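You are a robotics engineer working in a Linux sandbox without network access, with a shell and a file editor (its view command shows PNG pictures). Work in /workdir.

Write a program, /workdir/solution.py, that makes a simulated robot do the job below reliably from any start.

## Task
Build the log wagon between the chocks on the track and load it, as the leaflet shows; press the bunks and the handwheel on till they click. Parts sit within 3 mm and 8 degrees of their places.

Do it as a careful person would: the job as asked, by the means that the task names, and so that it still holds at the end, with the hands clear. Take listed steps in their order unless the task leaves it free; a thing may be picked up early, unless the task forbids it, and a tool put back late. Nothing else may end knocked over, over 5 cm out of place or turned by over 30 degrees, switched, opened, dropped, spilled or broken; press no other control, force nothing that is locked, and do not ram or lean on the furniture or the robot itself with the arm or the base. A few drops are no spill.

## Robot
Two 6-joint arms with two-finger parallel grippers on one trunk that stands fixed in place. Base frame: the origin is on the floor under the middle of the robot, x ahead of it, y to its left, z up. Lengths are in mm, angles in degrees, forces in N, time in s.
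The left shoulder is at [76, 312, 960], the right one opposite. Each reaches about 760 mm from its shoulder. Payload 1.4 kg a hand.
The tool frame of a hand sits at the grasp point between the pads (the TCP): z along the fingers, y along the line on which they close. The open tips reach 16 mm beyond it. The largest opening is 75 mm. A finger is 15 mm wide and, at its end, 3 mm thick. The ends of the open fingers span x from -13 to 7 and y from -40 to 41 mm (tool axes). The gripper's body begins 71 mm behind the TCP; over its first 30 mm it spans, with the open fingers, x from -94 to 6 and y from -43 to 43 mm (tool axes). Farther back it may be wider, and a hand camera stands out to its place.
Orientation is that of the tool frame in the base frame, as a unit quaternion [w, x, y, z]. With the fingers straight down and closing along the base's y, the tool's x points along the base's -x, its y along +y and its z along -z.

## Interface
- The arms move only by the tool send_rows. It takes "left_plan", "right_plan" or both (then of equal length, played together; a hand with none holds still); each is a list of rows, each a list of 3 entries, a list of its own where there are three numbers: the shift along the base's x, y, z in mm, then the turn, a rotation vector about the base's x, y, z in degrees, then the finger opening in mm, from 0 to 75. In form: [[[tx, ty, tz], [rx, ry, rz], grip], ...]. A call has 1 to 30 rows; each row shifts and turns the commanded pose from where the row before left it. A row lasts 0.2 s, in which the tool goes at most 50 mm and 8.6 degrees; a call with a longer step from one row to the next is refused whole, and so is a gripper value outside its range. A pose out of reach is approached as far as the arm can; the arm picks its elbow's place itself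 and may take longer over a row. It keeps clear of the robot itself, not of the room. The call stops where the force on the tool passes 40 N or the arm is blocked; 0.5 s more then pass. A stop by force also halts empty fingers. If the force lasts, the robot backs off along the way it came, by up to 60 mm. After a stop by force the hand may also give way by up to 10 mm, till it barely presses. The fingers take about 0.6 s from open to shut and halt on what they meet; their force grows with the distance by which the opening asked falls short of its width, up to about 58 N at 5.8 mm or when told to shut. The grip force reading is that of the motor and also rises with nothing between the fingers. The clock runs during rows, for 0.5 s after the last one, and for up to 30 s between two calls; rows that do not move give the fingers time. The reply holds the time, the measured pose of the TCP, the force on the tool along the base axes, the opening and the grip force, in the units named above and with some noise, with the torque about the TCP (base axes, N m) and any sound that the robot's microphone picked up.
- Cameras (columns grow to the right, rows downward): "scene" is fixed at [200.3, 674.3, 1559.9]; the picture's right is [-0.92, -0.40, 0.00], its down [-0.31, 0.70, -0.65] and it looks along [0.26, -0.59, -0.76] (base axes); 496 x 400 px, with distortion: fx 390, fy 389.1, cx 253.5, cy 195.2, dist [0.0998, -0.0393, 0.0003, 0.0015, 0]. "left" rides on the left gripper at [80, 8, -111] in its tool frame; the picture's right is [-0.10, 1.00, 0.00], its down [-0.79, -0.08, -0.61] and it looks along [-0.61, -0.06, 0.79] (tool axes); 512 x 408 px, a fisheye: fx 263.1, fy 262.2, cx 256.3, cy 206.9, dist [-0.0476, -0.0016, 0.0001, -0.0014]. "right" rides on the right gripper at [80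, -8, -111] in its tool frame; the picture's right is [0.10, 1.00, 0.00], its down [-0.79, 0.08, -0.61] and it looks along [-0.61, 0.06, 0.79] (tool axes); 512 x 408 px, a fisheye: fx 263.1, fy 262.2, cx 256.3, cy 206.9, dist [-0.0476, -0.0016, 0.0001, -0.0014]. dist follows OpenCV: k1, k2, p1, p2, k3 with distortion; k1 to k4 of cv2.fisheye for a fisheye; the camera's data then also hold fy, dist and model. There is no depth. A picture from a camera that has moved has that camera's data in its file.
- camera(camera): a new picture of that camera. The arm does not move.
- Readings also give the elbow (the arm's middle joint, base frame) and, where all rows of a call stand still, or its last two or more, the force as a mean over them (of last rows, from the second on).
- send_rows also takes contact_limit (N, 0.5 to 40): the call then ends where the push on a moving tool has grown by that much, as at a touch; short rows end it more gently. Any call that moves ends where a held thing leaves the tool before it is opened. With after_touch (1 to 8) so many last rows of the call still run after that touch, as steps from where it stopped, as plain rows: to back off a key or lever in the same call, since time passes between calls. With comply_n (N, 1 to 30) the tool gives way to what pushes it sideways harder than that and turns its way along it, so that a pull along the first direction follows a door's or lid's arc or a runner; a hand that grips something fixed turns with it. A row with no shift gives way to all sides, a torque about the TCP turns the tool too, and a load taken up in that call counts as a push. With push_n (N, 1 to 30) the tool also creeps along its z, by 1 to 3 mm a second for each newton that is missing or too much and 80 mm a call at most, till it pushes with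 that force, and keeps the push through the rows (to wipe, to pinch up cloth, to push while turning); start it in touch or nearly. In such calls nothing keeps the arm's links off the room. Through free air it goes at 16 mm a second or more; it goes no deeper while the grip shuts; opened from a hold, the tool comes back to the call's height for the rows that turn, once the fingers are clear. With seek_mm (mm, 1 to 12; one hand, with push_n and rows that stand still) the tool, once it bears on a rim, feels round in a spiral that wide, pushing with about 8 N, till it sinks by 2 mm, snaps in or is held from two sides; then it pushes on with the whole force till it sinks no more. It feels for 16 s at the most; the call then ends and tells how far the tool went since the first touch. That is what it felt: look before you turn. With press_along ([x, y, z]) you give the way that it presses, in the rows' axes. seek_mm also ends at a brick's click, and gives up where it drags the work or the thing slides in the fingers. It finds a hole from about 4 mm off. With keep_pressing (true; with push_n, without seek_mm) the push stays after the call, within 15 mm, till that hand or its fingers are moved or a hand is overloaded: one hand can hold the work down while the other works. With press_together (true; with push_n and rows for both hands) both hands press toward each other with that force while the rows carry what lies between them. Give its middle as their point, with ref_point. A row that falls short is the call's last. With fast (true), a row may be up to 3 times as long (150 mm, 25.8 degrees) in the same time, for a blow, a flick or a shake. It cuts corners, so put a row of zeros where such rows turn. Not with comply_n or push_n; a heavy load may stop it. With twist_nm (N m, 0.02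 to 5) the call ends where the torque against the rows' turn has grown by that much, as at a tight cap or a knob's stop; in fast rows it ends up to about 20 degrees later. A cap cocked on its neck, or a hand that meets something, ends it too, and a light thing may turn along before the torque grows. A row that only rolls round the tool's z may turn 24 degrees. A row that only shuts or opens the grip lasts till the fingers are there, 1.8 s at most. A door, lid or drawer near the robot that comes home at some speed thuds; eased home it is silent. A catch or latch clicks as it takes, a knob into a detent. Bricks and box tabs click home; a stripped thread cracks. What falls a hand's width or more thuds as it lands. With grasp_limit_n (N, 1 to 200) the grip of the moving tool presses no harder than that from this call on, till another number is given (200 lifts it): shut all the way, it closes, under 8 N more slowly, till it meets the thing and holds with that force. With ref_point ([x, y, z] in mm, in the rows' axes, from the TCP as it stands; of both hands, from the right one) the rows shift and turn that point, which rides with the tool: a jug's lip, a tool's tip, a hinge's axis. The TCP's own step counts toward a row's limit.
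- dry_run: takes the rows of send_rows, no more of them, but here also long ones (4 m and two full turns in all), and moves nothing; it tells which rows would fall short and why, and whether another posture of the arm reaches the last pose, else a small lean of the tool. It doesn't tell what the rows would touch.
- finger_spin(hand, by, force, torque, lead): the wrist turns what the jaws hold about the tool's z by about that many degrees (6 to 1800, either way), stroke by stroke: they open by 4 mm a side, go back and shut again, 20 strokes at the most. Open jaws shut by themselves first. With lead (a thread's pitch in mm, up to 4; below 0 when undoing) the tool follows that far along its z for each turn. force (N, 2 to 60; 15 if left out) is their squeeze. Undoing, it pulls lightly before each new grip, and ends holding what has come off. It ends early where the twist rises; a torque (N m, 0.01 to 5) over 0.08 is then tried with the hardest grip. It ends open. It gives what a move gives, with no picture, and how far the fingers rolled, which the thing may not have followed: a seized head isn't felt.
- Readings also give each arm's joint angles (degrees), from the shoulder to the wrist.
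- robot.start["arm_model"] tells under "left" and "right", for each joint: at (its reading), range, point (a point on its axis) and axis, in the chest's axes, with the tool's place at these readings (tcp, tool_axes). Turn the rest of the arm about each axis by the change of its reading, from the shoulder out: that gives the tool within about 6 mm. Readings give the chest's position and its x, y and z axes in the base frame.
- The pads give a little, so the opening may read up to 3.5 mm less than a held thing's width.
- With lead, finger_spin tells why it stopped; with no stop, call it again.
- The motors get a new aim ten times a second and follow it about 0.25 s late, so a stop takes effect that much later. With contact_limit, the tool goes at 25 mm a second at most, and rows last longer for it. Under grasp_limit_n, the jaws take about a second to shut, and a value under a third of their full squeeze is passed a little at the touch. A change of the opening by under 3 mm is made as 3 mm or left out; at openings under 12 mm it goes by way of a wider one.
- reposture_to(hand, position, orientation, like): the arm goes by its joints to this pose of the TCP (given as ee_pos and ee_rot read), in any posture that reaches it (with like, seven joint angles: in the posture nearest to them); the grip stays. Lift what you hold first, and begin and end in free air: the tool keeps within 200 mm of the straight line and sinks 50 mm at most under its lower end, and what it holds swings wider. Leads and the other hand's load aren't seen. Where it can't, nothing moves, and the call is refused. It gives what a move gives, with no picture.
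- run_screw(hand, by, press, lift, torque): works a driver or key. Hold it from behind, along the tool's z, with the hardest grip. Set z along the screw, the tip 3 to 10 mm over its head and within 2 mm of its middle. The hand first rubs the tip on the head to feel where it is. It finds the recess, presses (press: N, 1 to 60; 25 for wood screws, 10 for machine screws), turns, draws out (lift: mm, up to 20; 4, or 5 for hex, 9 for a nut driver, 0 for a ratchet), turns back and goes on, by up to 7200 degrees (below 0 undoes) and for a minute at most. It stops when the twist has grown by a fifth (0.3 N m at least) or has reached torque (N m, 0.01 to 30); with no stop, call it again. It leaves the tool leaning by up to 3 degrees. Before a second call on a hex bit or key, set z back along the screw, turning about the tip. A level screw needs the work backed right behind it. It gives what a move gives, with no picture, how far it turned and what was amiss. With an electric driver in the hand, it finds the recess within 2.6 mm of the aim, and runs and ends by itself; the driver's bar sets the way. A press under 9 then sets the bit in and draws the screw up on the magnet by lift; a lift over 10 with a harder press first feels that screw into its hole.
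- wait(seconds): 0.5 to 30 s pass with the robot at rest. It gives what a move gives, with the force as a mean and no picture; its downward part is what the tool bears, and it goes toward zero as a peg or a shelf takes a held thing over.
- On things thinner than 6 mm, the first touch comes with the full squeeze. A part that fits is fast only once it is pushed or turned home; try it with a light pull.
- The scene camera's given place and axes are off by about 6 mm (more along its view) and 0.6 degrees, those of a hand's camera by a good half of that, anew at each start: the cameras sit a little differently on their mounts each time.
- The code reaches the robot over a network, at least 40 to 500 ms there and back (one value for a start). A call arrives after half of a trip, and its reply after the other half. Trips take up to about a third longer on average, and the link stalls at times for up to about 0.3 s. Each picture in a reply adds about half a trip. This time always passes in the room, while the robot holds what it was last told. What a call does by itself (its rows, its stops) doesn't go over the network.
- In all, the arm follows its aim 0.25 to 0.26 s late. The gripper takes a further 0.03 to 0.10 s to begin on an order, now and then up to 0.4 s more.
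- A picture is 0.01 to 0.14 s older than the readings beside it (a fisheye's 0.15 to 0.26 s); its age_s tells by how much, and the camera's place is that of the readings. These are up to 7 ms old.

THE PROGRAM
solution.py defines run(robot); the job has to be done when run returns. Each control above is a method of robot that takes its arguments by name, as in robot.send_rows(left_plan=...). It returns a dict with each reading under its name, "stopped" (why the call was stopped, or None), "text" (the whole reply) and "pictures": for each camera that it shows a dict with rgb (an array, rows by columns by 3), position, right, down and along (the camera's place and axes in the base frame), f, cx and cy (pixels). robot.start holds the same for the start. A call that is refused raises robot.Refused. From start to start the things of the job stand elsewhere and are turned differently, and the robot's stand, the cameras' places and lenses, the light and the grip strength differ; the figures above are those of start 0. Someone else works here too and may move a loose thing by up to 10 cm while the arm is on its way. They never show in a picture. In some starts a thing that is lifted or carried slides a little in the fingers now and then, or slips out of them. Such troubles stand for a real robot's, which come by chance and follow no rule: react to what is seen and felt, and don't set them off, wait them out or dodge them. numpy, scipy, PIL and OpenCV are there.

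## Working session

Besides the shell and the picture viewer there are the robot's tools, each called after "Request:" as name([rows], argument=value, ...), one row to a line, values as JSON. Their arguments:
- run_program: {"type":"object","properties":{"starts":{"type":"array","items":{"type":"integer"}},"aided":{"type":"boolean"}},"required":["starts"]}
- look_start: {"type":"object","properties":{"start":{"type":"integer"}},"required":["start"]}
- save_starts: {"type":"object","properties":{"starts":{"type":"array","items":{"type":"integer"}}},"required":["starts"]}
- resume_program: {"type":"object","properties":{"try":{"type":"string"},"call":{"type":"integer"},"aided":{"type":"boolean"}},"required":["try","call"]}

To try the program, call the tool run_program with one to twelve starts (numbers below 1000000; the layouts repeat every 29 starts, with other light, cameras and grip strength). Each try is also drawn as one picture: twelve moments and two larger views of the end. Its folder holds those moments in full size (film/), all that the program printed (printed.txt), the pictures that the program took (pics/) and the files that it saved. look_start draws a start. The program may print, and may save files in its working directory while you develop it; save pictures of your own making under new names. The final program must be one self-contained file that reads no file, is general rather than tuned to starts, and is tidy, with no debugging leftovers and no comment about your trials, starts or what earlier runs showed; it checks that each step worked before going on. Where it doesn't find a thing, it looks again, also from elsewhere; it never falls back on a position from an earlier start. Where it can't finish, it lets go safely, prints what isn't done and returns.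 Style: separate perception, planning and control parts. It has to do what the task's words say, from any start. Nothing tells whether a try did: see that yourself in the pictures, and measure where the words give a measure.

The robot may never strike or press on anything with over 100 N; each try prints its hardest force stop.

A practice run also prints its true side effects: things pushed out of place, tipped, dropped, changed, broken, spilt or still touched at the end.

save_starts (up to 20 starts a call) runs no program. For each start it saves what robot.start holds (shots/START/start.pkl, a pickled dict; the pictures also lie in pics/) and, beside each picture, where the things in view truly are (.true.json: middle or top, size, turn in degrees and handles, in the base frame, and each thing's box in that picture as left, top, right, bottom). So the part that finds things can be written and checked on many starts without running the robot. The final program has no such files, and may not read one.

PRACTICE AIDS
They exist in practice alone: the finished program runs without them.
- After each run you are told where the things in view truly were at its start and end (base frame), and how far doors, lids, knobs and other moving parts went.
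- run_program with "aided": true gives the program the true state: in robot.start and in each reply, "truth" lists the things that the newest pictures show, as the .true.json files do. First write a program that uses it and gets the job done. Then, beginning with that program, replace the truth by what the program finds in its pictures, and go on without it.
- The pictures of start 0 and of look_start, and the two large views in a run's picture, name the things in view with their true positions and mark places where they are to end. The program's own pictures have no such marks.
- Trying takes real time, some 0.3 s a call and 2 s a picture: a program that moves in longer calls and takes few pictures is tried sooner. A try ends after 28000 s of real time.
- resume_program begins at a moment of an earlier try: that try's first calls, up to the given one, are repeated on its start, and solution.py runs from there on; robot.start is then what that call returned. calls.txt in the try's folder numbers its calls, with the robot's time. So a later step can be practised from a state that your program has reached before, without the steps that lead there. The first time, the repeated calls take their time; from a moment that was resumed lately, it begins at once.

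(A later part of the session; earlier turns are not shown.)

```bash
cd /workdir && cat src/30_arm.py src/50_hand.py src/12_fingers.py
```

```text
# ======================================================================================================
# The arms' geometry, and how their true poses differ from their readings
# ======================================================================================================

JOINTS = [0, 1, 3, 4, 5, 6]


def read_pose(reading, side):
    w, x, y, z = reading[side + "_ee_rot"]
    return pose(reading[side + "_ee_pos"], Rotation.from_quat([x, y, z, w]).as_matrix())


class Kinematics:
    """Six joints: one upright, three parallel, and two that cross in the wrist."""

    def __init__(self, start, side):
        model = start["arm_model"][side]
        chest = pose(start["chest position"], np.array(start["chest axes"]).T)
        self.rest = np.array(model["at"])[JOINTS]
        self.limits = np.array(model["range"])[JOINTS]
        self.points = apply(chest, np.array(model["point"])[JOINTS])
        self.axes = unit(np.array(model["axis"])[JOINTS] @ chest[:3, :3].T)
        self.tool = chest @ pose(model["tcp"], np.array(model["tool_axes"]).T)
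        self.tool[:3, :3] = Rotation.from_matrix(self.tool[:3, :3]).as_matrix()
        self.wrist = self.points[5] + self.axes[5] * ((self.points[4] - self.points[5]) @ self.axes[5])
        self.plane = np.cross(self.axes[0], self.axes[1]) + 1j * self.axes[0]
        self.links = np.diff(self.points[1:4] @ self.plane)
        self.straight = self.rest[2] + np.degrees(np.angle(self.links[0] / self.links[1]))

    def chain(self, q):
        """Tool poses, and the joints' points and axes, for an array of joint angles."""
        q = np.radians(np.asarray(q, float) - self.rest)
        t = np.broadcast_to(np.eye(4), q.shape[:-1] + (4, 4))
        points, axes = [], []
        for k in range(6):
            points.append(t[..., :3, :3] @ self.points[k] + t[..., :3, 3])
            axes.append(t[..., :3, :3] @ self.axes[k])
            step = np.zeros(t.shape) + np.eye(4)
            step[..., :3, :3] = turns(self.axes[k], q[..., k])
            step[..., :3, 3] = self.points[k] - step[..., :3, :3] @ self.points[k]
            t = t @ step
        return t @ self.tool, np.stack(points, -2), np.stack(axes, -2)

    def forward(self, q):
        return self.chain(q)[0]

    def solve(self, t):
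        """Joint angles, elbow up, for an array of tool poses; the elbow is straight where one is too far."""
        def angle(axis, a, b):
            return np.arctan2(np.cross(a, b) @ axis, (a * b).sum(-1) - (a @ axis) * (b @ axis))

        up, normal, bend, roll = self.axes[[0, 1, 4, 5]]
        move = np.asarray(t) @ inverse(self.tool)
        wrist = move[..., :3, :3] @ self.wrist + move[..., :3, 3] - self.points[0]
        swing = angle(up, self.wrist - self.points[0], wrist)
        back = turns(up, -swing)
        wrist, rot = (back @ wrist[..., None])[..., 0] + self.points[0], back @ move[..., :3, :3]
        rest = angle(bend, normal, roll)
        flex = np.sign(rest) * np.arccos(np.clip(rot @ roll @ normal, -1, 1)) - rest
        pitch = angle(normal, turns(bend, flex) @ roll, rot @ roll)
        twist = angle(roll, bend, turns(bend, -flex) @ turns(normal, -pitch) @ rot @ bend)
        target = (wrist - turns(normal, pitch) @ (self.wrist - self.points[3]) - self.points[1]) @ self.plane
        a, b = self.links
        cosine = (np.abs(target) ** 2 - abs(a) ** 2 - abs(b) ** 2) / (2 * abs(a * b))
        elbow = np.angle(a / b) + np.arccos(np.clip(cosine, -1, 1))
        shoulder = np.angle(target / (a + b * np.exp(1j * elbow)))
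        change = np.stack([swing, shoulder, elbow, pitch - shoulder - elbow, flex, twist], -1)
        middle = self.limits.mean(1)
        return middle + wrapped(self.rest + np.degrees(change) - middle)

    def within(self, q):
        """The angles, kept inside the joints' limits and away from a straight elbow, where the arm is unsteady."""
        low, high = self.limits.T
        return np.clip(q, np.maximum(low + 0.5, [-999, -999, self.straight + 19, -999, -999, -999]), high - 0.5)

    def spare(self, q):
        """Degrees left to the nearest joint limit; a nearly straight elbow counts as one."""
        low = np.maximum(self.limits[:, 0], [-180, -180, self.straight + 26, -180, 20, -180])
        high = np.minimum(self.limits[:, 1], [180, 180, 180, 180, 160, 180])
        return np.minimum(q - low, high - q).min(-1)


class Calibration:
    """Learns, picture by picture, where an arm's camera truly is when the motors give a reading.

    The state holds the joints' offsets, their sag under gravity, the offset of the mat's coordinates,
    an error of the camera's mount, and a remainder that holds only near the present posture."""

    MASSES = (1.5, 1.0, 0.5, 0.4, 0.7)
    REMAINDER = np.r_[[1.0] * 3, np.radians([0.3] * 3)]
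    ORIGIN = slice(12, 15)

    def __init__(self, kinematics):
        self.kinematics, self.mount, self.posture = kinematics, np.eye(4), None
        self.state = np.r_[np.zeros(6), 0, 0.03, 0.08, 0.4, 0.6, 0, np.zeros(15)]
        spread = np.r_[0.5, 0.6, 0.45, 2.5, 2.2, 2.6, 0.01, 0.05, 0.07, 0.35, 0.9, 0.6, 20, 20, 2,
                       [0.5] * 3, np.radians([0.5] * 3), self.REMAINDER]
        self.covariance = np.diag(spread ** 2)

    def _gravity(self, tool, points, axes):
        centres = [*(points[1:4] + points[2:5]) / 2, points[5], apply(tool, (-45, 0, -90))]
        return np.array([sum(axes[j] @ np.cross(centres[k] - points[j], -9.81e-3 * self.MASSES[k] * EZ)
                             for k in range(max(j - 1, 0), 5)) for j in range(6)])

    def _near(self, q):
        return 1.0 if self.posture is None else np.exp(-(np.linalg.norm(q - self.posture) / 45) ** 2)

    def _predict(self, read):
        """The camera's pose at a reading of the tool's pose, and its derivative by the state."""
        q = self.kinematics.solve(read)
        plain = self.kinematics.chain(q)
        load = self._gravity(*plain)
        tool, points, axes = self.kinematics.chain(q + self.state[:6] + self.state[6:12] * load)
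        camera = tool @ inverse(plain[0]) @ read @ self.mount @ nudged(np.eye(4), self.state[15:21])
        joints = np.radians(np.c_[np.cross(axes, camera[:3, 3] - points), axes].T)
        jacobian = np.c_[joints, joints * load, np.eye(6, 3), np.kron(np.eye(2), camera[:3, :3]), np.eye(6)]
        return nudged(shifted(camera, self.state[self.ORIGIN]), self._near(q) * self.state[21:]), jacobian

    def share_origin(self, other):
        """Takes over what the other arm has learnt of the mat's coordinates."""
        k = self.ORIGIN
        self.state[k], self.covariance[k, k] = other.state[k], other.covariance[k, k] + np.eye(3)

    def tool(self, read):
        return self._predict(read)[0] @ inverse(self.mount)

    def reading_for(self, tool):
        read = tool
        for _ in range(3):
            read = read @ inverse(self.tool(read)) @ tool
        return read

    def expect(self, read):
        """The camera's pose at this reading, with its covariance."""
        q = self.kinematics.solve(read)
        kept = 0.95 * self._near(q)
        self.state[21:] *= kept / 0.95
        self.covariance[21:] *= kept
        self.covariance[:, 21:] *= kept
        self.covariance[21:, 21:] += np.diag((1 - kept ** 2) * self.REMAINDER ** 2)
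        self.posture = q
        camera, jacobian = self._predict(read)
        return camera, jacobian @ self.covariance @ jacobian.T

    def learn(self, read, camera, covariance):
        """Takes in the camera's pose and its covariance, as they are once a picture has been fitted."""
        state, spread = self.state.copy(), self.covariance
        for _ in range(3):
            expected, jacobian = self._predict(read)
            before = jacobian @ spread @ jacobian.T
            gain = spread @ jacobian.T @ np.linalg.inv(before)
            self.state = state + gain @ (difference(camera, expected) + jacobian @ (self.state - state))
        values, vectors = np.linalg.eigh(before - covariance)
        self.covariance = spread - gain @ (vectors * np.maximum(values, 0)) @ vectors.T @ gain.T
# ======================================================================================================
# Control: driving one arm
# ======================================================================================================

class Trouble(Exception):
    """A step did not work."""


class Link:
    """The robot, with its latest readings."""

    def __init__(self, robot):
        self.robot, self.reading, self.clicks = robot, robot.start, 0

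    def call(self, name, **arguments):
        try:
            reply = getattr(self.robot, name)(**arguments)
        except self.robot.Refused as refusal:
            raise Trouble(f"{name} was refused: {refusal}") from refusal
        if "left_ee_pos" in reply:
            self.reading = reply
        heard = reply["text"].partition("heard:")[2].partition("\n")[0]
        self.clicks += "snap" in heard or "click" in heard
        return reply


class Hand:
    """Moves an arm to true poses.

    A joint follows its motor with some play, and the motor trails its aim by its friction, so each joint
    is led by both. The aims are kept with a slow offset in them; a quicker one fades as the arm moves."""

    PLAY = np.array([0.15, 0.055, 0.0, 0.0, 0.11, 0.06])
    TRAIL = np.array([0.08, 0.28, 0.13, 0.58, 0.6, 0.58])

    def __init__(self, link, side):
        self.link, self.side = link, side
        self.arm = Arm(link.reading, side)
        self.kinematics, self.calibration = self.arm.kinematics, self.arm.calibration
        self.aim, self.wander, self.last_joints = self.motors, np.zeros(6), self.motors
        self.asked_opening = min(self.opening, 75.0)
        self.held, self.carrier = None, None
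        picture = link.reading["pictures"][side]
        self.lens, self.mount_known = Lens(picture), False
        self.nominal_mount = self.calibration.mount = inverse(self.read) @ View(picture, self.lens, self.opening).pose

    @property
    def motors(self):
        return self.kinematics.solve(read_pose(self.link.reading, self.side))

    @property
    def joints(self):
        motors = self.motors
        self.last_joints = np.clip(self.last_joints, motors - self.PLAY, motors + self.PLAY)
        return self.last_joints

    @property
    def read(self):
        return self.kinematics.forward(self.joints)

    @property
    def tool(self):
        return self.calibration.tool(self.read)

    pose = tool

    @property
    def solids(self):
        return self.arm.solids(self.posture, self.opening)

    @property
    def load(self):
        return None if self.held is None else apply(self.held.own, self.held.kind.shape.skin)

    @property
    def posture(self):
        return self.arm.solve(self.tool)

    @property
    def opening(self):
        return self.link.reading[self.side + "_opening"]

    @property
    def grips(self):
        """Whether the fingers are shut on something."""
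        return self.asked_opening == 0 and self.opening > 1.5

    @property
    def force(self):
        return np.array(self.link.reading[self.side + "_wrist_force"])

    def joints_for(self, tool):
        return self.kinematics.solve(self.calibration.reading_for(tool))

    def rows(self, aims):
        """Rows that take the commanded pose through these joint angles."""
        poses, rows = self.kinematics.forward(np.array([self.aim, *aims])), []
        for a, b in zip(poses, poses[1:]):
            count = int((np.array(gap(a, b)) / (45, 8.2)).max()) + 1
            step = difference(b, a) / count
            rows += [[step[:3].tolist(), np.degrees(step[3:]).tolist(), self.asked_opening]] * count
        return rows

    def send(self, rows, **options):
        return self.link.call("send_rows", **{self.side + "_plan": rows}, **options)

    def move(self, rows):
        reply = self.send(rows)
        if reply["stopped"] or "out of reach" in reply["text"]:
            self.forget_aim()
            raise Trouble(f"the {self.side} arm was stopped: {reply['stopped'] or 'out of reach'}")

    def still(self, count=1):
        return [[[0.0] * 3, [0.0] * 3, self.asked_opening]] * count

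    def forget_aim(self):
        self.aim, self.wander = self.motors, np.zeros(6)

    def follow(self, path, learn=True):
        """Leads the joints through a list of angles."""
        path, before, first_motors, slack = np.array(path), self.joints, self.motors, self.PLAY + self.TRAIL
        lead, aims = np.clip(self.aim + self.wander - before, -slack, slack), []
        for q, step in zip(path, np.diff(path, axis=0, prepend=before[None])):
            share = np.clip(np.abs(step) / (0.3 * slack), 0, 1)
            lead = share * np.sign(step) * slack + (1 - share) * lead
            aims.append(q + lead)
        points = self.kinematics.forward(np.array([self.aim + self.wander, *aims]))[:, :3, 3]
        length = np.linalg.norm(np.diff(points, axis=0), axis=1).sum()
        self.wander = self.wander * np.exp(-length / 9)
        aims = self.kinematics.within(aims - self.wander)
        rows = self.rows(aims) + self.still()
        for first in range(0, len(rows), 30):
            self.move(rows[first:first + 30])
        self.aim = aims[-1]
        for q in path:
            self.last_joints = np.where(np.abs(q - path[-1]) > 1.5 * slack, q, self.last_joints)
        if learn:
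            self._learn_aim(first_motors, lead, length)

    def _learn_aim(self, before, lead, length):
        """A motor that has moved tells where its aim lies; one that stuck, that it lies near."""
        now, believed = self.motors, self.aim + self.wander
        slid = (np.abs(now - before) > 0.04) & ((length < 30) | (np.abs(lead) > 0.8 * self.TRAIL))
        way = np.sign(now - before if length < 30 else lead)
        surprise = np.where(slid, now + way * self.TRAIL, np.clip(believed, now - self.TRAIL, now + self.TRAIL)) - believed
        size = gap(self.kinematics.forward(believed + surprise), self.kinematics.forward(believed))[0]
        lasting = max(np.interp(length, (20, 150), (0.15, 0.6)), np.interp(size, (2, 6), (0.15, 0.8)))
        self.aim = self.aim + lasting * surprise
        self.wander = self.wander + (1 - lasting) * np.array([0.6, 0.3, 0.6, 0.1, 0, 0]) * surprise

    def swing(self, route):
        """Goes through true postures by the joints, gently when it carries something."""
        q, stride = self.posture, (14, 5) if self.held else (32, 6.2)
        error = self.joints - q
        final = self.joints_for(self.arm.forward(route[-1])) - route[-1]
        path = []
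        for goal in route:
            count = int(np.abs(goal - q).max() / 6) + 1
            while np.abs(goal - q).max() > 0.01:
                leg = np.linspace(q, goal, count + 1)
                poses = self.kinematics.forward(leg)
                if (np.array([gap(a, b) for a, b in zip(poses, poses[1:])]) < stride).all():
                    path += list(leg[1:])
                    break
                count += 1 + count // 5
            q = goal
        if len(path) > 1:
            path.insert(-1, 0.7 * path[-1] + 0.3 * path[-2])
        if path:
            self.follow(np.array(path) + np.linspace(error, final, len(path) + 1)[1:])

    def line(self, tool, step=12.0, learn=True):
        """Goes straight to a true pose."""
        first, last = self.read, self.calibration.reading_for(tool)
        length, angle = gap(last, first)
        count = int(max(length / step, angle / 4)) + 1
        poses = [nudged(first, difference(last, first) * (k + 1) / count) for k in range(count)]
        self.follow(self.kinematics.solve(np.array(poses)), learn)

    def rise(self, height):
        """Goes up from what it has touched: straight up, but for open fingers, which slide out along their pads."""
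        self.line(shifted(self.tool, height * (way_out(self.tool) if self.asked_opening else EZ)), 6, learn=False)

    def shift(self, step):
        """Shifts the commanded pose, with no lead."""
        aim = self.kinematics.within(self.kinematics.solve(shifted(self.kinematics.forward(self.aim), step)))
        self.move(self.rows([aim]) + self.still())
        self.aim = aim

    def press(self, force, **options):
        """Presses straight down."""
        self.send(self.still(3 if "seek_mm" in options else 12), push_n=force, press_along=[0, 0, -1], **options)
        self.forget_aim()

    def press_till_click(self, clicks):
        """Presses up to three times, till more clicks than these have been heard."""
        for _ in range(3):
            if self.link.clicks == clicks:
                self.press(30)
        self.ease()

    def wipe(self, shift, force):
        """Presses down lightly and goes along a level shift."""
        count = int(np.linalg.norm(shift) / 6) + 1
        rows = self.still(6) + [[(shift / count).tolist(), [0.0] * 3, self.asked_opening]] * count
        self.send(rows + self.still(2), push_n=force, press_along=[0, 0, -1])
        self.forget_aim()

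    def ease(self):
        """Takes the strain off after pressing."""
        self.send(self.still(10), push_n=1.5, press_along=[0, 0, -1])
        self.forget_aim()

    def steer(self, aside):
        """A small step of the command that takes a point of the tool towards a level shift."""
        out = (self.tool[:3, 3] - self.arm.base) * [1, 1, 0]
        sweep = np.radians(np.cross(self.kinematics.axes[0], out))
        swing = aside @ unit(sweep)
        idle = np.sign(swing) * self.PLAY[0] - (self.motors - self.joints)[0]
        return 0.45 * aside / max(np.linalg.norm(aside) / 2.5, 1) + 0.6 * idle * sweep * (abs(swing) > 0.35)

    def glide(self, point, goal, pace=1.0, push=4.0):
        """Comes down steadily until a point of the tool is at the goal's height, steering it to the goal.

        Gives the height left, if the hand is held up though it is led lower by push."""
        led = height = (apply(self.tool, point) - goal)[2]
        while height > 0.3 and height - led < push + 5 * (self.force[2] < 1.5):
            step = min(pace, height + 0.3)
            self.shift(self.steer((goal - apply(self.tool, point)) * [1, 1, 0]) - step * EZ)
            height = (apply(self.tool, point) - goal)[2]
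            led = min(led - step + 0.08, height)
        return height

    def set_opening(self, opening, force=None):
        self.asked_opening = float(np.clip(opening, 0, 75))
        self.send(self.still(2), **({"grasp_limit_n": force} if force else {}))
        return self.opening
class Fingers:
    """The two fingers as their own camera sees them, in the tool's axes."""

    # Straight stretches of a finger's silhouette: two ends as (x, distance from the pad's plane, z), and a count.
    STRETCHES = (((-10.7, -0.1, 9.0), (-30.5, 0.85, -12.2), 14), ((6.7, 3.1, 11.6), (6.4, 6.9, -9.5), 8),
                 ((6.3, 8.9, -15.8), (6.4, 19.8, -42.2), 10), ((5.9, 1.1, 15.5), (5.9, 1.4, 15.5), 2))
    # The finger's section at several z: the x of its slanted edge, and its thickness.
    Z = (-62.0, -52.0, -42.0, -27.0, -12.0, 11.0, 16.0)
    BACK = (-95.0, -95.0, -77.0, -50.0, -31.0, -9.5, -4.5)
    THICK = (26.0, 24.0, 20.0, 13.6, 7.4, 3.2, 2.4)
    FRONT = 6.5

    def __init__(self, opening):
        self.opening = opening

    @property
    def body(self):
        levels = (16, 11, 4, -4, -12, -20, -27, -35, -42, -52, -62)
        return union(box((np.interp((a + b) / 2, self.Z, self.BACK), self.FRONT),
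                         side * (self.opening / 2 + np.array([0, np.interp((a + b) / 2, self.Z, self.THICK)])), (a, b))
                     for a, b in zip(levels, levels[1:]) for side in SIDES)

    def outline(self, eye):
        points, tangents = [], []
        for side, (a, b, count) in itertools.product((-1, 1), self.STRETCHES):
            a, b = (np.array([x, side * (y + self.opening / 2), z]) for x, y, z in (a, b))
            points.append(np.linspace(a, b, count))
            tangents.append(np.tile(unit(b - a), (count, 1)))
        return np.concatenate(points), np.concatenate(tangents)

    def hide(self, points, eye, margin=1.2):
        """Whether the fingers or the gripper's body stand between the eye and each point."""
        hidden = np.zeros(len(points), bool)
        if not len(points):
            return hidden
        sight = points - eye
        with np.errstate(divide="ignore", invalid="ignore"):
            shares = [(self.FRONT - eye[0]) / sight[:, 0]]
            shares += [(side * (self.opening / 2 + 0.3) - eye[1]) / sight[:, 1] for side in (-1, 1)]
            for k, share in enumerate(shares):
                x, y, z = (eye + share[:, None] * sight).T
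                ahead = (share > 0) & (share < 1)
                pad = margin if k == 0 else 0.0
                off = np.abs(y) - self.opening / 2
                hidden |= (ahead & (z < self.Z[-1] + margin) & (x < self.FRONT + margin) & (off > -pad)
                           & (x > np.interp(z, self.Z, self.BACK) - 3 * margin)
                           & (off < np.interp(z, self.Z, self.THICK) + margin))
                if k == 0:
                    hidden |= ahead & (z < self.Z[0] + 4) & (np.abs(y) < self.opening / 2 + 40)
        return hidden | (sight[:, 2] < -0.5 * sight[:, 0])
```

```bash
cd /workdir && cat src/60_worker.py src/70_job.py
```

```text
# ======================================================================================================
# Control: looking and moving with both arms
# ======================================================================================================

class Worker:
    """Both hands, in the scene that they see."""

    def __init__(self, robot):
        self.link, self.scene = Link(robot), Scene()
        self.left, self.right = self.hands = [Hand(self.link, side) for side in ("left", "right")]

    def other(self, hand):
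        return self.right if hand is self.left else self.left

    def obstacles(self, hand, *but):
        return self.scene.room + self.scene.solids(hand.held, *but) + self.other(hand).solids.grown(ARMS_APART)

    def snap(self, hand):
        """A new picture, taken at rest and placed by the mat's grid."""
        for _ in range(3):
            view = View(self.link.call("camera", camera=hand.side)["pictures"][hand.side], hand.lens, hand.opening)
            if gap(view.pose, hand.kinematics.forward(hand.motors) @ hand.nominal_mount)[0] < 4:
                break
            self.link.call("wait", seconds=0.5)
        view.read, view.screens = hand.read, self.other(hand).solids
        if not hand.mount_known:
            mount = measure_mount([view], hand.nominal_mount)
            if mount is not None:
                hand.calibration.mount, hand.mount_known = mount, True
        view.mount = hand.calibration.mount
        self.scene.origin = register(view, *hand.calibration.expect(view.read), self.scene.origin)
        self.scene.views.append(view)
        return view

    def look(self, hands, spreads=None, expected=None):
        """Takes a picture with each hand and fits the given things anew. Gives those that should show but don't."""
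        views = {hand: self.snap(hand) for hand in hands}
        shots = list(views.values())
        for hand, view in views.items():
            if hand.held:
                hand.held.carrier, hand.held.own = view, inverse(view.mount) @ hand.held.own
        if min(view.share for view in shots) < 0.8 or not spreads:
            self.scene.adjust({}, shots)
        priors, missing = {}, []
        for thing, spread in (spreads or {}).items():
            fit, prior = self.scene.follow(thing, shots, spread, (expected or {}).get(thing, ()))
            if fit.support > LOOKS[thing.kind].least - 0.1:
                thing.pose, priors[thing] = fit.pose, prior
            elif self.scene.shows(thing, shots):
                missing.append(thing)
        self.fits = self.scene.adjust(priors, shots) if priors else {}
        for hand, view in views.items():
            hand.calibration.learn(view.read, view.pose, view.covariance)
            if hand.held:
                hand.held.carrier, hand.held.own = hand, view.mount @ hand.held.own
        return missing

    def see(self, hands, spreads, expected=None):
        """As look, but each of the things has to show."""
        missing = self.look(hands, spreads, expected)
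        for thing in missing:
            thing.doubted = True
        if missing:
            raise Trouble(f"the {missing[0].kind.name} is not where it was")

    def go(self, hand, posture):
        route = plan_path(hand.arm, hand.posture, posture, hand.opening, self.obstacles(hand), hand.load)
        if route is None:
            raise Trouble(f"no free way for the {hand.side} arm")
        hand.swing(route)

    def park(self, hand):
        posture = parked(hand.arm, self.scene.room)
        if np.abs(hand.posture - posture).max() > 6:
            self.go(hand, posture)

    def face(self, hand, target, distance, elevation, azimuths=(0,), extra=Solids(), fault=None):
        """Brings the hand's camera to see a point; tells whether it could."""
        obstacles = self.obstacles(hand)
        postures = plan_views(hand.arm, np.array(target, float), hand.opening, obstacles + extra, distance, elevation, azimuths, fault)
        postures = list(itertools.islice(postures, 8))
        for k, posture in enumerate(postures + postures[:2]):
            route = plan_path(hand.arm, hand.posture, posture, hand.opening, obstacles, roundabout=k >= len(postures))
            if route:
                hand.swing(route)
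                return True
        return False

    def take(self, hand, thing, hold, force=200):
        """Grasps a thing and lifts it clear."""
        grip = inverse(thing.pose) @ hold.tool

        def tool_at(height):
            tool = thing.pose @ grip
            return shifted(tool, way_out(tool) * height)

        hand.set_opening(hold.opening)
        self.go(hand, hand.arm.solve(tool_at(HOVER)))
        self.see([hand], {thing: RESTING})
        hand.line(tool_at(16), 4)
        hand.line(tool_at(5), 3)
        self.see([hand], {thing: RESTING})
        hand.glide(PAD, apply(tool_at(0), PAD), 1.5)
        opening = hand.set_opening(0, force)
        if not (hand.grips if hold.grip.rough else -4.0 < opening - hold.grip.width < 1.0):
            thing.doubted = True
            raise Trouble(f"the fingers shut to {opening:.0f} mm on the {thing.kind.name}")
        aside = apply(inverse(hand.tool) @ tool_at(0), PAD)[1]
        thing.pose = shifted(thing.pose, -aside * hand.tool[:3, 1])
        if not hold.grip.rough:
            self.look([hand], {thing: GRASPED})
        thing.mount_on(hand)
        hand.held = thing
        hand.rise(thing.kind.depth + 16)
        if not hold.grip.rough:
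            self.see([hand], {thing: IN_HAND})

    def let_go(self, hand, opening, carrier=None):
        hand.held.mount_on(carrier)
        hand.held = None
        hand.set_opening(opening, 200)
        hand.rise(HOVER)

    def set_down(self, hand, stage):
        """Sets the held part down on the mat."""
        part = hand.held
        hold = plan_release(hand.arm, part, hand.opening + 1.5, stage.released, self.scene.room + self.scene.solids(part))
        if hold is None:
            raise Trouble(f"the {part.kind.name} can't be set down with this grip")
        part.own = inverse(hold.tool) @ stage.released
        self.go(hand, hand.arm.solve(shifted(hold.tool, 24 * EZ)))
        self.look([hand], {part: IN_HAND})
        hand.line(shifted(stage.released, 6 * EZ) @ inverse(part.own), 3)
        self.look([hand], {part: IN_HAND})
        hand.glide(apply(part.own, part.kind.centre), apply(stage.released, part.kind.centre) - 0.5 * EZ, 1.3, 3)
        self.let_go(hand, hold.opening)
        part.pose = shifted(stage.settled, (part.centre - apply(stage.settled, part.kind.centre)) * [1, 1, 0])
        part.doubted = bool(self.look([hand], {part: RESTING})) or not np.array_equal(*stage)

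    def withdraw(self, hand):
        """Takes a hand up from what it was at when its work broke off."""
        part = hand.held
        if part and not hand.grips:
            hand.held, part.doubted = None, True
            part.mount_on(None)
            part.pose = flat_pose(*part.centre[:2], MAT_Z) @ part.kind.lying(part.pose[:3, :3])
        elif hand.grips and not part:
            hand.set_opening(hand.opening + 10)
        if hand.arm.clearance(hand.posture[None], hand.opening, self.obstacles(hand), hand.load)[0] < 10:
            hand.rise(HOVER)

    def put_away(self, hand):
        stage = plan_putting_away(hand.arm, hand.held, hand.opening + 1.5, self.scene)
        if stage is None:
            raise Trouble(f"there is no room to set the {hand.held.kind.name} down")
        self.park(self.other(hand))
        self.set_down(hand, stage)

    def touch(self, hand, touch, thing):
        """Stands the shut fingertips on a thing."""
        point, spread = apply(inverse(thing.pose) @ touch.tool, touch.tip), SEATED if thing.carrier else RESTING

        def tool_at(height):
            return shifted(touch.tool, apply(thing.pose, point) - apply(touch.tool, touch.tip) + height * EZ)

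        hand.set_opening(0, 200)
        self.go(hand, hand.arm.solve(tool_at(18)))
        self.see([hand], {thing: spread})
        hand.line(tool_at(7), 3)
        self.look([hand], {thing: spread})
        hand.glide(touch.tip, apply(tool_at(1), touch.tip), 1.3)

    def drag(self, hand, part, drag):
        self.touch(hand, drag.touch, part)
        hand.wipe(drag.shift, 2.0)
        hand.rise(24)
        part.pose, part.doubted = shifted(part.pose, drag.shift), True
# ======================================================================================================
# Control: the job
# ======================================================================================================

FITTINGS = {BUNK: Pressing, LOG: Laying}


class Job(Searcher):
    """Fills the wagon's places one after the other, and makes good what goes wrong on the way."""

    def __init__(self, robot):
        super().__init__(robot)
        self.places, self.tried, self.refit = [], [], False

    def build(self):
        self.survey()
        self.places = wagon_places(self.scene.of(TRACK)[0])
        self.fill()

    def fill(self):
        efforts = collections.Counter()
        while max(efforts.values(), default=0) < 16:
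            place = self.next_place()
            efforts[place] += 1
            try:
                if self.doubts():
                    self.clear_doubts()
                elif place:
                    self.work_on(place)
                elif self.review():
                    return
            except Trouble as trouble:
                print(f"{place.name if place else 'last look'}: {trouble}")
                self.break_off()

    def break_off(self):
        for hand in self.hands:
            with contextlib.suppress(Trouble):
                self.withdraw(hand)

    def finish(self):
        """Leaves the hands empty and clear of the wagon."""
        self.break_off()
        for hand in self.hands:
            with contextlib.suppress(Trouble):
                if hand.held:
                    self.put_away(hand)
                self.park(hand)

    def holder(self, thing):
        return next((hand for hand in self.hands if hand.held is thing), None)

    def loose(self, kind):
        return [thing for thing in self.scene.of(kind) if not any(place.part is thing and place.filled for place in self.places)]

    def next_place(self):
        """The first place that lacks its part. A part that has come to lie in an empty place counts as put in."""
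        for place in self.places:
            for part in self.loose(place.kind) if place.below.part and not place.filled else ():
                if place.holds(part) and not self.holder(part):
                    place.part = part
                    part.mount_on(place.below.part)
        return next((place for place in self.places if not place.done), None)

    def doubts(self):
        """The things that were not where they had been; while a hand is full, only those of the wagon."""
        busy = any(hand.held for hand in self.hands)
        return [thing for thing in self.scene.things if thing.doubted and not self.holder(thing) and (thing.carrier or not busy)]

    def clear_doubts(self):
        for thing in self.doubts():
            fast = any(place.part is thing and place.clicked for place in self.places)
            found = None if fast else self.search(thing.kind, thing)
            thing.doubted = False
            if found is not None:
                thing.pose = thing.kind.nearest(found, thing.pose)

    def plan(self, place):
        """The part to move next for a place, and how."""
        arms = [hand.arm for hand in self.hands]
        parts = self.loose(place.kind)
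        routes = [Route(arms, arms, part, part.kind, place.over(), self.scene, self.tried) for part in parts]
        best, limit = None, np.inf
        for route in routes:
            transfer = route.direct(limit)
            if transfer:
                best, limit = (route.part, transfer), transfer.cost
        limit -= DETOUR
        for route in routes:
            transfer = route.staged(limit)
            if transfer:
                best, limit = (route.part, transfer), transfer.cost - 2
        rough = (Route(arms, [], part, as_it_lies(part), None, self.scene, self.tried) for part in parts)
        for route in itertools.chain(routes, rough) if best is None else ():
            transfer = route.nearer()
            if transfer:
                return route.part, transfer
        return best

    def work_on(self, place):
        """Takes one step towards filling a place."""
        hand = next((hand for hand in self.hands if hand.held), None)
        if hand and self.refit and hand.held.kind is place.kind:
            self.refit = False
            return self.fit(hand, place)
        if hand:
            part = hand.held
            self.put_away(hand)
            part.doubted = True
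            return
        if place.filled:
            return Snapping(self, place).run()
        if not self.loose(place.kind):
            found = self.search(place.kind)
            if found is None:
                raise Trouble(f"no {place.kind.name} was found")
            return self.scene.things.append(Thing(place.kind, found))
        plan = self.plan(place)
        if plan:
            return self.carry_out(place, *plan)
        self.drag_nearer(place.kind)

    def drag_nearer(self, kind):
        """Drags a part that no hand can grasp where it lies."""
        options = [(plan_drag(hand.arm, part, self.scene), hand, part) for hand in self.hands for part in self.loose(kind)]
        options = [option for option in options if option[0]]
        if not options:
            raise Trouble(f"there is no way to take a {kind.name}")
        drag, hand, part = min(options, key=lambda option: option[0].cost)
        self.park(self.other(hand))
        self.drag(hand, part, drag)

    def carry_out(self, place, part, transfer):
        hand = self.left if transfer.arm is self.left.arm else self.right
        self.park(self.other(hand))
        self.tried.append(transfer.take.tool)
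        self.take(hand, part, transfer.take)
        self.tried[-1] = transfer.put.tool
        if transfer.stage:
            self.set_down(hand, transfer.stage)
            part.doubted |= transfer.take.grip.rough
        else:
            self.refit = True
            self.fit(hand, place)
        if transfer.stage or place.filled:
            self.refit = False
            self.tried.pop()

    def fit(self, hand, place):
        FITTINGS.get(place.kind, Fitting)(self, hand, place).run()

    def review(self):
        """Looks over both ends of the wagon; tells whether all is still in its place."""
        frame = self.scene.of(FRAME)[0]
        for side in SIDES:
            point = apply(frame.pose, (75 * side, 0, 65))
            for hand in self.hands:
                self.park(hand)
            eyes = [hand for hand in self.hands if self.face(hand, point, 200, 42, range(-40, 41, 20))]
            parts = [part for part in self.scene.of(COUPLER, HANDWHEEL, STAKE, LOG) if np.linalg.norm(part.centre - point) < 90]
            if eyes:
                self.see(eyes, dict.fromkeys([frame, *parts], SEATED))
        return self.next_place() is None


def run(robot):
    job = Job(robot)
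    try:
        job.build()
    except Trouble as trouble:
        print(trouble)
    finally:
        job.finish()
    undone = [place.name for place in job.places if not place.done]
    if job.places and not undone:
        print("The wagon is built and loaded.")
    else:
        print("Not done:", ", ".join(undone) or "the whole wagon")
```

```bash
cd /workdir && cat src/42_grasps.py src/62_place.py
```

```text
# ======================================================================================================
# Planning: grasps, and the way of a part to its place
# ======================================================================================================

HOVER = 28.0
DETOUR = 2.0
Site = collections.namedtuple("Site", "pose obstacles gap final", defaults=[False])
Hold = collections.namedtuple("Hold", "cost grip tool opening")
Transfer = collections.namedtuple("Transfer", "cost arm take put stage", defaults=[None])


def stretch_cost(arm, tools):
    """What it costs to have the tool at each pose and a little above it; infinite out of reach."""
    low, high = (arm.solve(pose(height * EZ) @ tools) for height in (0, 18))
    spare = np.minimum(arm.spare(low), arm.spare(high))
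    inward = np.maximum(low[:, 0] - 45, 0)
    return np.where((spare > -2) & (inward < 22), (np.maximum(16 - spare, 0) / 9) ** 2 + (inward / 12) ** 2, np.inf)


class Holds:
    """All ways for one arm to hold a part at a site; their room is worked out only when it is asked for.

    The tool's poses that have been tried in vain cost more."""

    def __init__(self, arm, kind, site, ways, tried=(), need=0.0):
        self.arm, self.kind, self.site, self.ways, self.need = arm, kind, site, ways, need
        tilts = kind.tilts if site.final else {}
        self.tools = site.pose @ np.array([*kind.symmetries, *tilts.values()]) @ np.array([grip.pose for grip in ways])[:, None]
        self.costs = np.full(self.tools.shape[:2], np.inf)
        upright = self.tools[..., 2, 2] < -0.3
        if upright.any():
            roll = np.degrees(np.arcsin(np.abs(self.tools[upright][:, 2, 1])))
            self.costs[upright] = stretch_cost(arm, self.tools[upright]) + (roll / 22) ** 2
        self.costs += np.r_[np.zeros(len(kind.symmetries)), (np.array(list(tilts)) / 3) ** 2]
        for tool in tried:
            self.costs += 3 * np.exp(-(((self.tools - tool) / [0.3, 0.3, 0.3, 25]) ** 2).sum((2, 3)))
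        self.least = self.costs.min(1)
        self.obstacles = site.obstacles + kind.shape.body.at(site.pose)
        self.known = {}

    def best(self, k):
        """The best hold with the k-th grip, or None."""
        if k not in self.known:
            self.known[k] = self._search(k)
        return self.known[k]

    def offers(self, limit=np.inf, fitting=False):
        """Whether there is a hold that costs less than the limit."""
        return any(self.least[k] + self.ways[k].cost < limit and self.best(k) and self.best(k).cost + self.ways[k].cost < limit
                   for k in np.argsort(self.least) if self.ways[k].fitting or not fitting)

    def _search(self, k):
        order = np.argsort(self.costs[k])[:16]
        order = order[np.isfinite(self.costs[k, order])]
        grip, found = self.ways[k], None
        if not len(order):
            return None
        for play in {self.site.gap, min(self.site.gap, 3.5), 2.0}:
            opening, tools = max(min(grip.width + 2 * play, 75), 12.5), self.tools[k, order]
            costs = self.costs[k, order] + 0.3 * (self.site.gap - play) + (play < 3)
            if found is not None and costs.min() > found.cost:
                continue
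            rooms = self.arm.clearance(self.arm.solve(tools), opening, self.obstacles)
            costs += (np.maximum(2.5 - rooms, 0) / 2) ** 2
            for j in np.argsort(costs):
                if rooms[j] < self.need or found is not None and costs[j] > found.cost:
                    continue
                way = [shifted(tools[j], way_out(tools[j]) * height) for height in (7, 15, HOVER)]
                if self.arm.clearance(self.arm.solve(np.array(way)), opening, self.obstacles).min() >= self.need:
                    found = Hold(costs[j], grip, tools[j], opening)
        return found


def pairings(takes, puts, fitting):
    """The least that each grip of each arm can cost at two sites, as (cost, grip's number, holds, holds)."""
    return [(cost, k, take, put) for take in takes for put in puts if take.arm is put.arm
            for k, cost in enumerate(take.least + put.least + [grip.cost for grip in take.ways])
            if cost < np.inf and (take.ways[k].fitting or not fitting)]


def best_transfer(options, limit=np.inf):
    """The cheapest of the pairings that has room at both sites, or None."""
    best = None
    for least, k, takes, puts in sorted(options, key=lambda option: option[0]):
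        if least >= limit:
            break
        if puts.best(k) and takes.best(k):
            cost = takes.ways[k].cost + takes.best(k).cost + puts.best(k).cost
            if cost < limit:
                best, limit = Transfer(cost, takes.arm, takes.best(k), puts.best(k)), cost
    return best


def stages(kind, spots, obstacles):
    """Ways to set a part down on the mat at one of the spots, clear of the obstacles."""
    for spot, rest in itertools.product(spots, kind.rests):
        seen = []
        for yaw in range(0, 360, 30):
            released, settled = (flat_pose(*spot, MAT_Z, yaw) @ t for t in rest)
            if all(gap(kind.nearest(released, other), other)[1] > 5 for other in seen):
                seen.append(released)
                if obstacles.distance(apply(settled, kind.shape.skin)).min() > 14:
                    yield Rest(released, settled)


def as_it_lies(part):
    """The part's kind with rough grips, which pinch it whichever way it is turned, and with its present rest."""
    kind, hull = copy.copy(part.kind), apply(part.pose, part.kind.shape.hull) - part.centre
    kind.symmetries, kind.axis, kind.grips = np.eye(4)[None], None, []
    kind.rests = [Rest(kind.lying(part.pose[:3, :3], 2), kind.lying(part.pose[:3, :3]))]
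    for closing in turns(EZ, np.radians(range(0, 360, 15))) @ EY:
        low, high = np.sort(hull @ closing)[[0, -1]]
        middle = part.centre + closing * (low + high) / 2
        ways = grips(high - low, closing, -EZ, [middle, middle + 2.5 * EZ], LEANS, fitting=False, cost=(high - low) / 10)
        kind.grips += [grip._replace(pose=inverse(part.pose) @ grip.pose, rough=True) for grip in ways if grip.width < 62]
    return kind


class Route:
    """Plans how a part gets from where it lies to its place: at once, or by way of the mat."""

    def __init__(self, arms, fitters, part, kind, goal, scene, tried):
        self.arms, self.part, self.kind, self.scene, self.tried = arms, part, kind, scene, tried
        self.obstacles = scene.room + scene.solids(part)
        self.takes, self.puts = self.holds(arms, part.pose, 8), self.holds(fitters, goal, 4, True)

    def holds(self, arms, t, play, final=False):
        return [Holds(arm, self.kind, Site(t, self.obstacles, play, final), self.kind.grips, self.tried) for arm in arms]

    def stages(self, topple):
        found = stages(self.kind, self.scene.free_spots(self.part), self.scene.solids(self.part))
        return [stage for stage in found if topple or np.array_equal(*stage)]

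    def direct(self, limit=np.inf):
        return best_transfer(pairings(self.takes, self.puts, True), limit)

    def staged(self, limit=np.inf):
        """The first transfer of the best way by the mat, with the cost of both."""
        options, best = [], None
        for stage in self.stages(False) if any(puts.offers(limit, True) for puts in self.puts) and self.can_take() else ():
            holds = self.holds(self.arms, stage.settled, 6)
            legs = pairings(self.takes, holds, False), pairings(holds, self.puts, True)
            if all(legs):
                options.append(([min(option[0] for option in leg) for leg in legs], legs, stage))
        for least, legs, stage in sorted(options, key=lambda option: sum(option[0]))[:24]:
            first = sum(least) < limit and best_transfer(legs[0], limit - least[1])
            second = first and best_transfer(legs[1], limit - first.cost)
            if second:
                best = first._replace(cost=first.cost + second.cost, stage=stage)
                limit = best.cost - 0.5
        return best

    def can_take(self):
        return any(takes.offers() for takes in self.takes)

    def nearer(self):
        """A transfer to the mat that leaves the part more upright, or else just in the open."""
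        options = []
        for stage in self.stages(True) if self.can_take() else ():
            leg = pairings(self.takes, self.holds(self.arms, stage.released, 3), False)
            if leg:
                options.append((min(option[0] for option in leg) + 12 * (1 - stage.settled[2, 2]), leg, stage))
        for _, leg, stage in sorted(options, key=lambda option: option[0])[:40]:
            first = best_transfer(leg)
            if first:
                return first._replace(stage=stage)
        return None


def plan_release(arm, part, width, t, obstacles, final=False):
    """How an arm can have the part that it holds at a pose and let go of it there, or None."""
    return Holds(arm, part.kind, Site(t, obstacles, 7, final), [Grip(inverse(part.own), width, 0.0, True)], need=-2.2).best(0)


def plan_putting_away(arm, part, width, scene):
    """A stage on which an arm can let go of the part that it holds: upright, or else just as it is held."""
    spots, others = scene.free_spots(part), scene.solids(part)
    options = sorted(stages(part.kind, spots, others), key=lambda stage: -stage.released[2, 2])
    options += [Rest(*[flat_pose(*spot, MAT_Z) @ part.kind.lying(part.pose[:3, :3], 5)] * 2) for spot in spots]
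    holds = ((plan_release(arm, part, width, stage.released, scene.room + others), stage) for stage in options)
    best = min(itertools.islice((pair for pair in holds if pair[0]), 6), key=lambda pair: pair[0].cost, default=None)
# ======================================================================================================
# Control: putting a part in its place
# ======================================================================================================

class Fitting:
    """Puts the part that a hand holds in a place, while the other hand watches."""

    OFFSETS = ((0, 0), (0, 0), (0.9, 0), (-0.9, 0), (0, 0.9), (0, -0.9))

    def __init__(self, worker, hand, place):
        self.worker, self.scene, self.hand, self.place = worker, worker.scene, hand, place
        self.part, self.helper, self.eyes = hand.held, worker.other(hand), [hand]
        self.depth, self.hold, self.turned, self.clicks = place.kind.depth, None, np.eye(4), worker.link.clicks

    def run(self):
        self.bring()
        for offset in self.OFFSETS:
            self.align(np.r_[offset, 0])
            if self.enter(np.r_[offset, 0]):
                break
            self.hand.line(self.tool_at(self.depth + 16), 4, learn=False)
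        else:
            raise Trouble(f"the {self.place.name} does not go in")
        self.place.part, self.place.clicked = self.part, self.place.snaps and self.clicked
        self.worker.let_go(self.hand, self.hold.opening, self.place.below.part)
        seated = self.place.kind.nearest(self.place.over(), self.part.pose)
        self.worker.see(self.eyes, {self.part: LET_GO} | self.bearers(), {self.part: [seated]} | self.rockings())

    @property
    def clicked(self):
        return self.worker.link.clicks > self.clicks

    def goal(self, height):
        return self.place.over(height) @ self.turned

    def tool_at(self, height):
        return self.goal(height) @ inverse(self.part.own)

    def bearers(self):
        """The parts under the place, with how far each may have moved."""
        return {thing: SEATED for thing in self.scene.things
                if self.place.below.part.rides_on(thing) and thing.kind not in LANDMARKS}

    def rockings(self):
        """How the frame may stand while a part bears on it beyond its wheels."""
        below, x = self.place.below, self.place.own[0, 3]
        if abs(x) <= AXLE_X or below.kind is not FRAME:
            return {}
        axle = pose((np.sign(x) * AXLE_X, 0, SEAT_Z))
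        return {below.part: [below.over() @ axle @ spun(EY, np.sign(x) * angle) @ inverse(axle) for angle in (0, 1.5, 3, 4.5, 6)]}

    def see(self):
        self.worker.see(self.eyes, {self.part: IN_HAND} | self.bearers(), self.rockings())

    def bring(self):
        """Carries the part to above its place, and brings the other camera to where it sees the work."""
        hand, part, goal = self.hand, self.part, self.place.over()
        self.hold = plan_release(hand.arm, part, hand.opening + 1.5, goal, self.scene.room + self.scene.solids(part), True)
        if self.hold is None:
            raise Trouble(f"the {self.place.name} can't be put in with this grip")
        self.turned = inverse(goal) @ self.hold.tool @ part.own
        self.worker.go(hand, hand.arm.solve(self.tool_at(self.place.entry)))
        working = union(hand.arm.solids(hand.arm.solve(self.tool_at(height)), hand.opening + 16)
                        for height in (0, self.place.entry + 12))
        point = apply(self.place.over(self.depth / 2), part.kind.centre)
        own_sight = unit(point - apply(self.hold.tool, hand.arm.mount[:3, 3]))
        screens = hand.arm.solids(hand.arm.solve(self.hold.tool), hand.opening) + self.scene.solids(part)
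        screens, marks = screens.near(point, 200), apply(self.place.over(self.depth / 2), part.kind.shape.skin[:24])

        def fault(eye):
            shown, apart = 1 - screens.hides(marks, eye).mean(), 1 - (unit(point - eye) @ own_sight) ** 2
            return -3 * np.log(max(shown * apart, 0.01))

        if self.worker.face(self.helper, point, 190, 35, range(-60, 61, 20), working.grown(ARMS_APART) + part.solids, fault):
            self.eyes.append(self.helper)
        self.see()

    def align(self, offset):
        """Brings the part to just above where it enters, by what the cameras see."""
        hand = self.hand
        for attempt in range(4):
            if attempt or self.place.entry > self.depth + 20:
                hand.line(self.tool_at(self.depth + 17), 4)
            hand.line(self.tool_at(self.depth + 8), 2.5)
            self.see()
            for height in (4.5, 1.5):
                goal = shifted(self.goal(self.depth + height), offset)
                hand.glide(self.part.own[:3, 3], goal[:3, 3])
            if np.linalg.norm((self.part.pose - goal)[:2, 3]) < 0.8 and gap(self.part.pose, goal)[1] < 1.5:
                break

    def lower(self, height, offset):
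        """Lets the part down to a height, or till it is held up; gives the height at which it shows."""
        self.hand.glide(self.part.own[:3, 3], self.goal(height)[:3, 3] + offset, 0.9, 3)
        self.see()
        return self.place.miss(self.part)[0][2]

    def enter(self, offset):
        """Lets the part down into its place, all but the last bit, which it falls; tells whether it went in."""
        if self.lower(self.depth - 3.5, offset) > self.depth - 1.8:
            return False
        return self.lower(2, np.zeros(3)) < self.depth - 2.8


class Laying(Fitting):
    """Puts in a log, which nothing but the hand brings to its place lengthwise."""

    def enter(self, offset):
        if not super().enter(offset):
            return False
        for _ in range(3):
            if abs(self.place.miss(self.part)[0][0]) < 1.0:
                break
            self.hand.line(self.tool_at(8), 3)
            self.lower(2, np.zeros(3))
        return True


class Pressing(Fitting):
    """Puts in a part and presses it on before it lets go."""

    def enter(self, offset):
        self.lower(self.depth - 4, offset)
        if not self.clicked and np.linalg.norm(self.place.miss(self.part)[0][:2]) < 2.5:
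            self.hand.press(25, seek_mm=3)
            self.hand.press_till_click(self.clicks)
            if not self.clicked:
                self.see()
        return self.clicked or self.place.holds(self.part)


class Snapping:
    """Presses a part home with the shut fingertips, while the other hand keeps the wagon from tipping."""

    def __init__(self, worker, place):
        self.worker, self.place, self.part, self.frame = worker, place, place.part, place.below.part
        self.hand = worker.right if place.own[0, 3] > 0 else worker.left
        self.helper = worker.other(self.hand)

    def run(self):
        worker, hand, helper, clicks = self.worker, self.hand, self.helper, self.worker.link.clicks
        touches = plan_snapping(hand.arm, helper.arm, self.place, worker.scene)
        if touches is None:
            raise Trouble(f"the hands have no room to press the {self.place.name} on")
        worker.park(helper)
        worker.touch(hand, touches[0], self.part)
        worker.touch(helper, touches[1], self.frame)
        try:
            helper.press(25, keep_pressing=True)
            hand.press_till_click(clicks)
            hand.rise(HOVER)
        finally:
            self.place.clicked = worker.link.clicks > clicks
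            helper.ease()
            helper.rise(HOVER)
        worker.see([hand, helper], {self.part: SEATED if self.place.clicked else LET_GO, self.frame: SEATED})
        self.place.clicked |= np.abs(self.place.miss(self.part)[0]).max() < 0.6
        if not self.place.clicked:
            raise Trouble(f"the {self.place.name} did not click")
```

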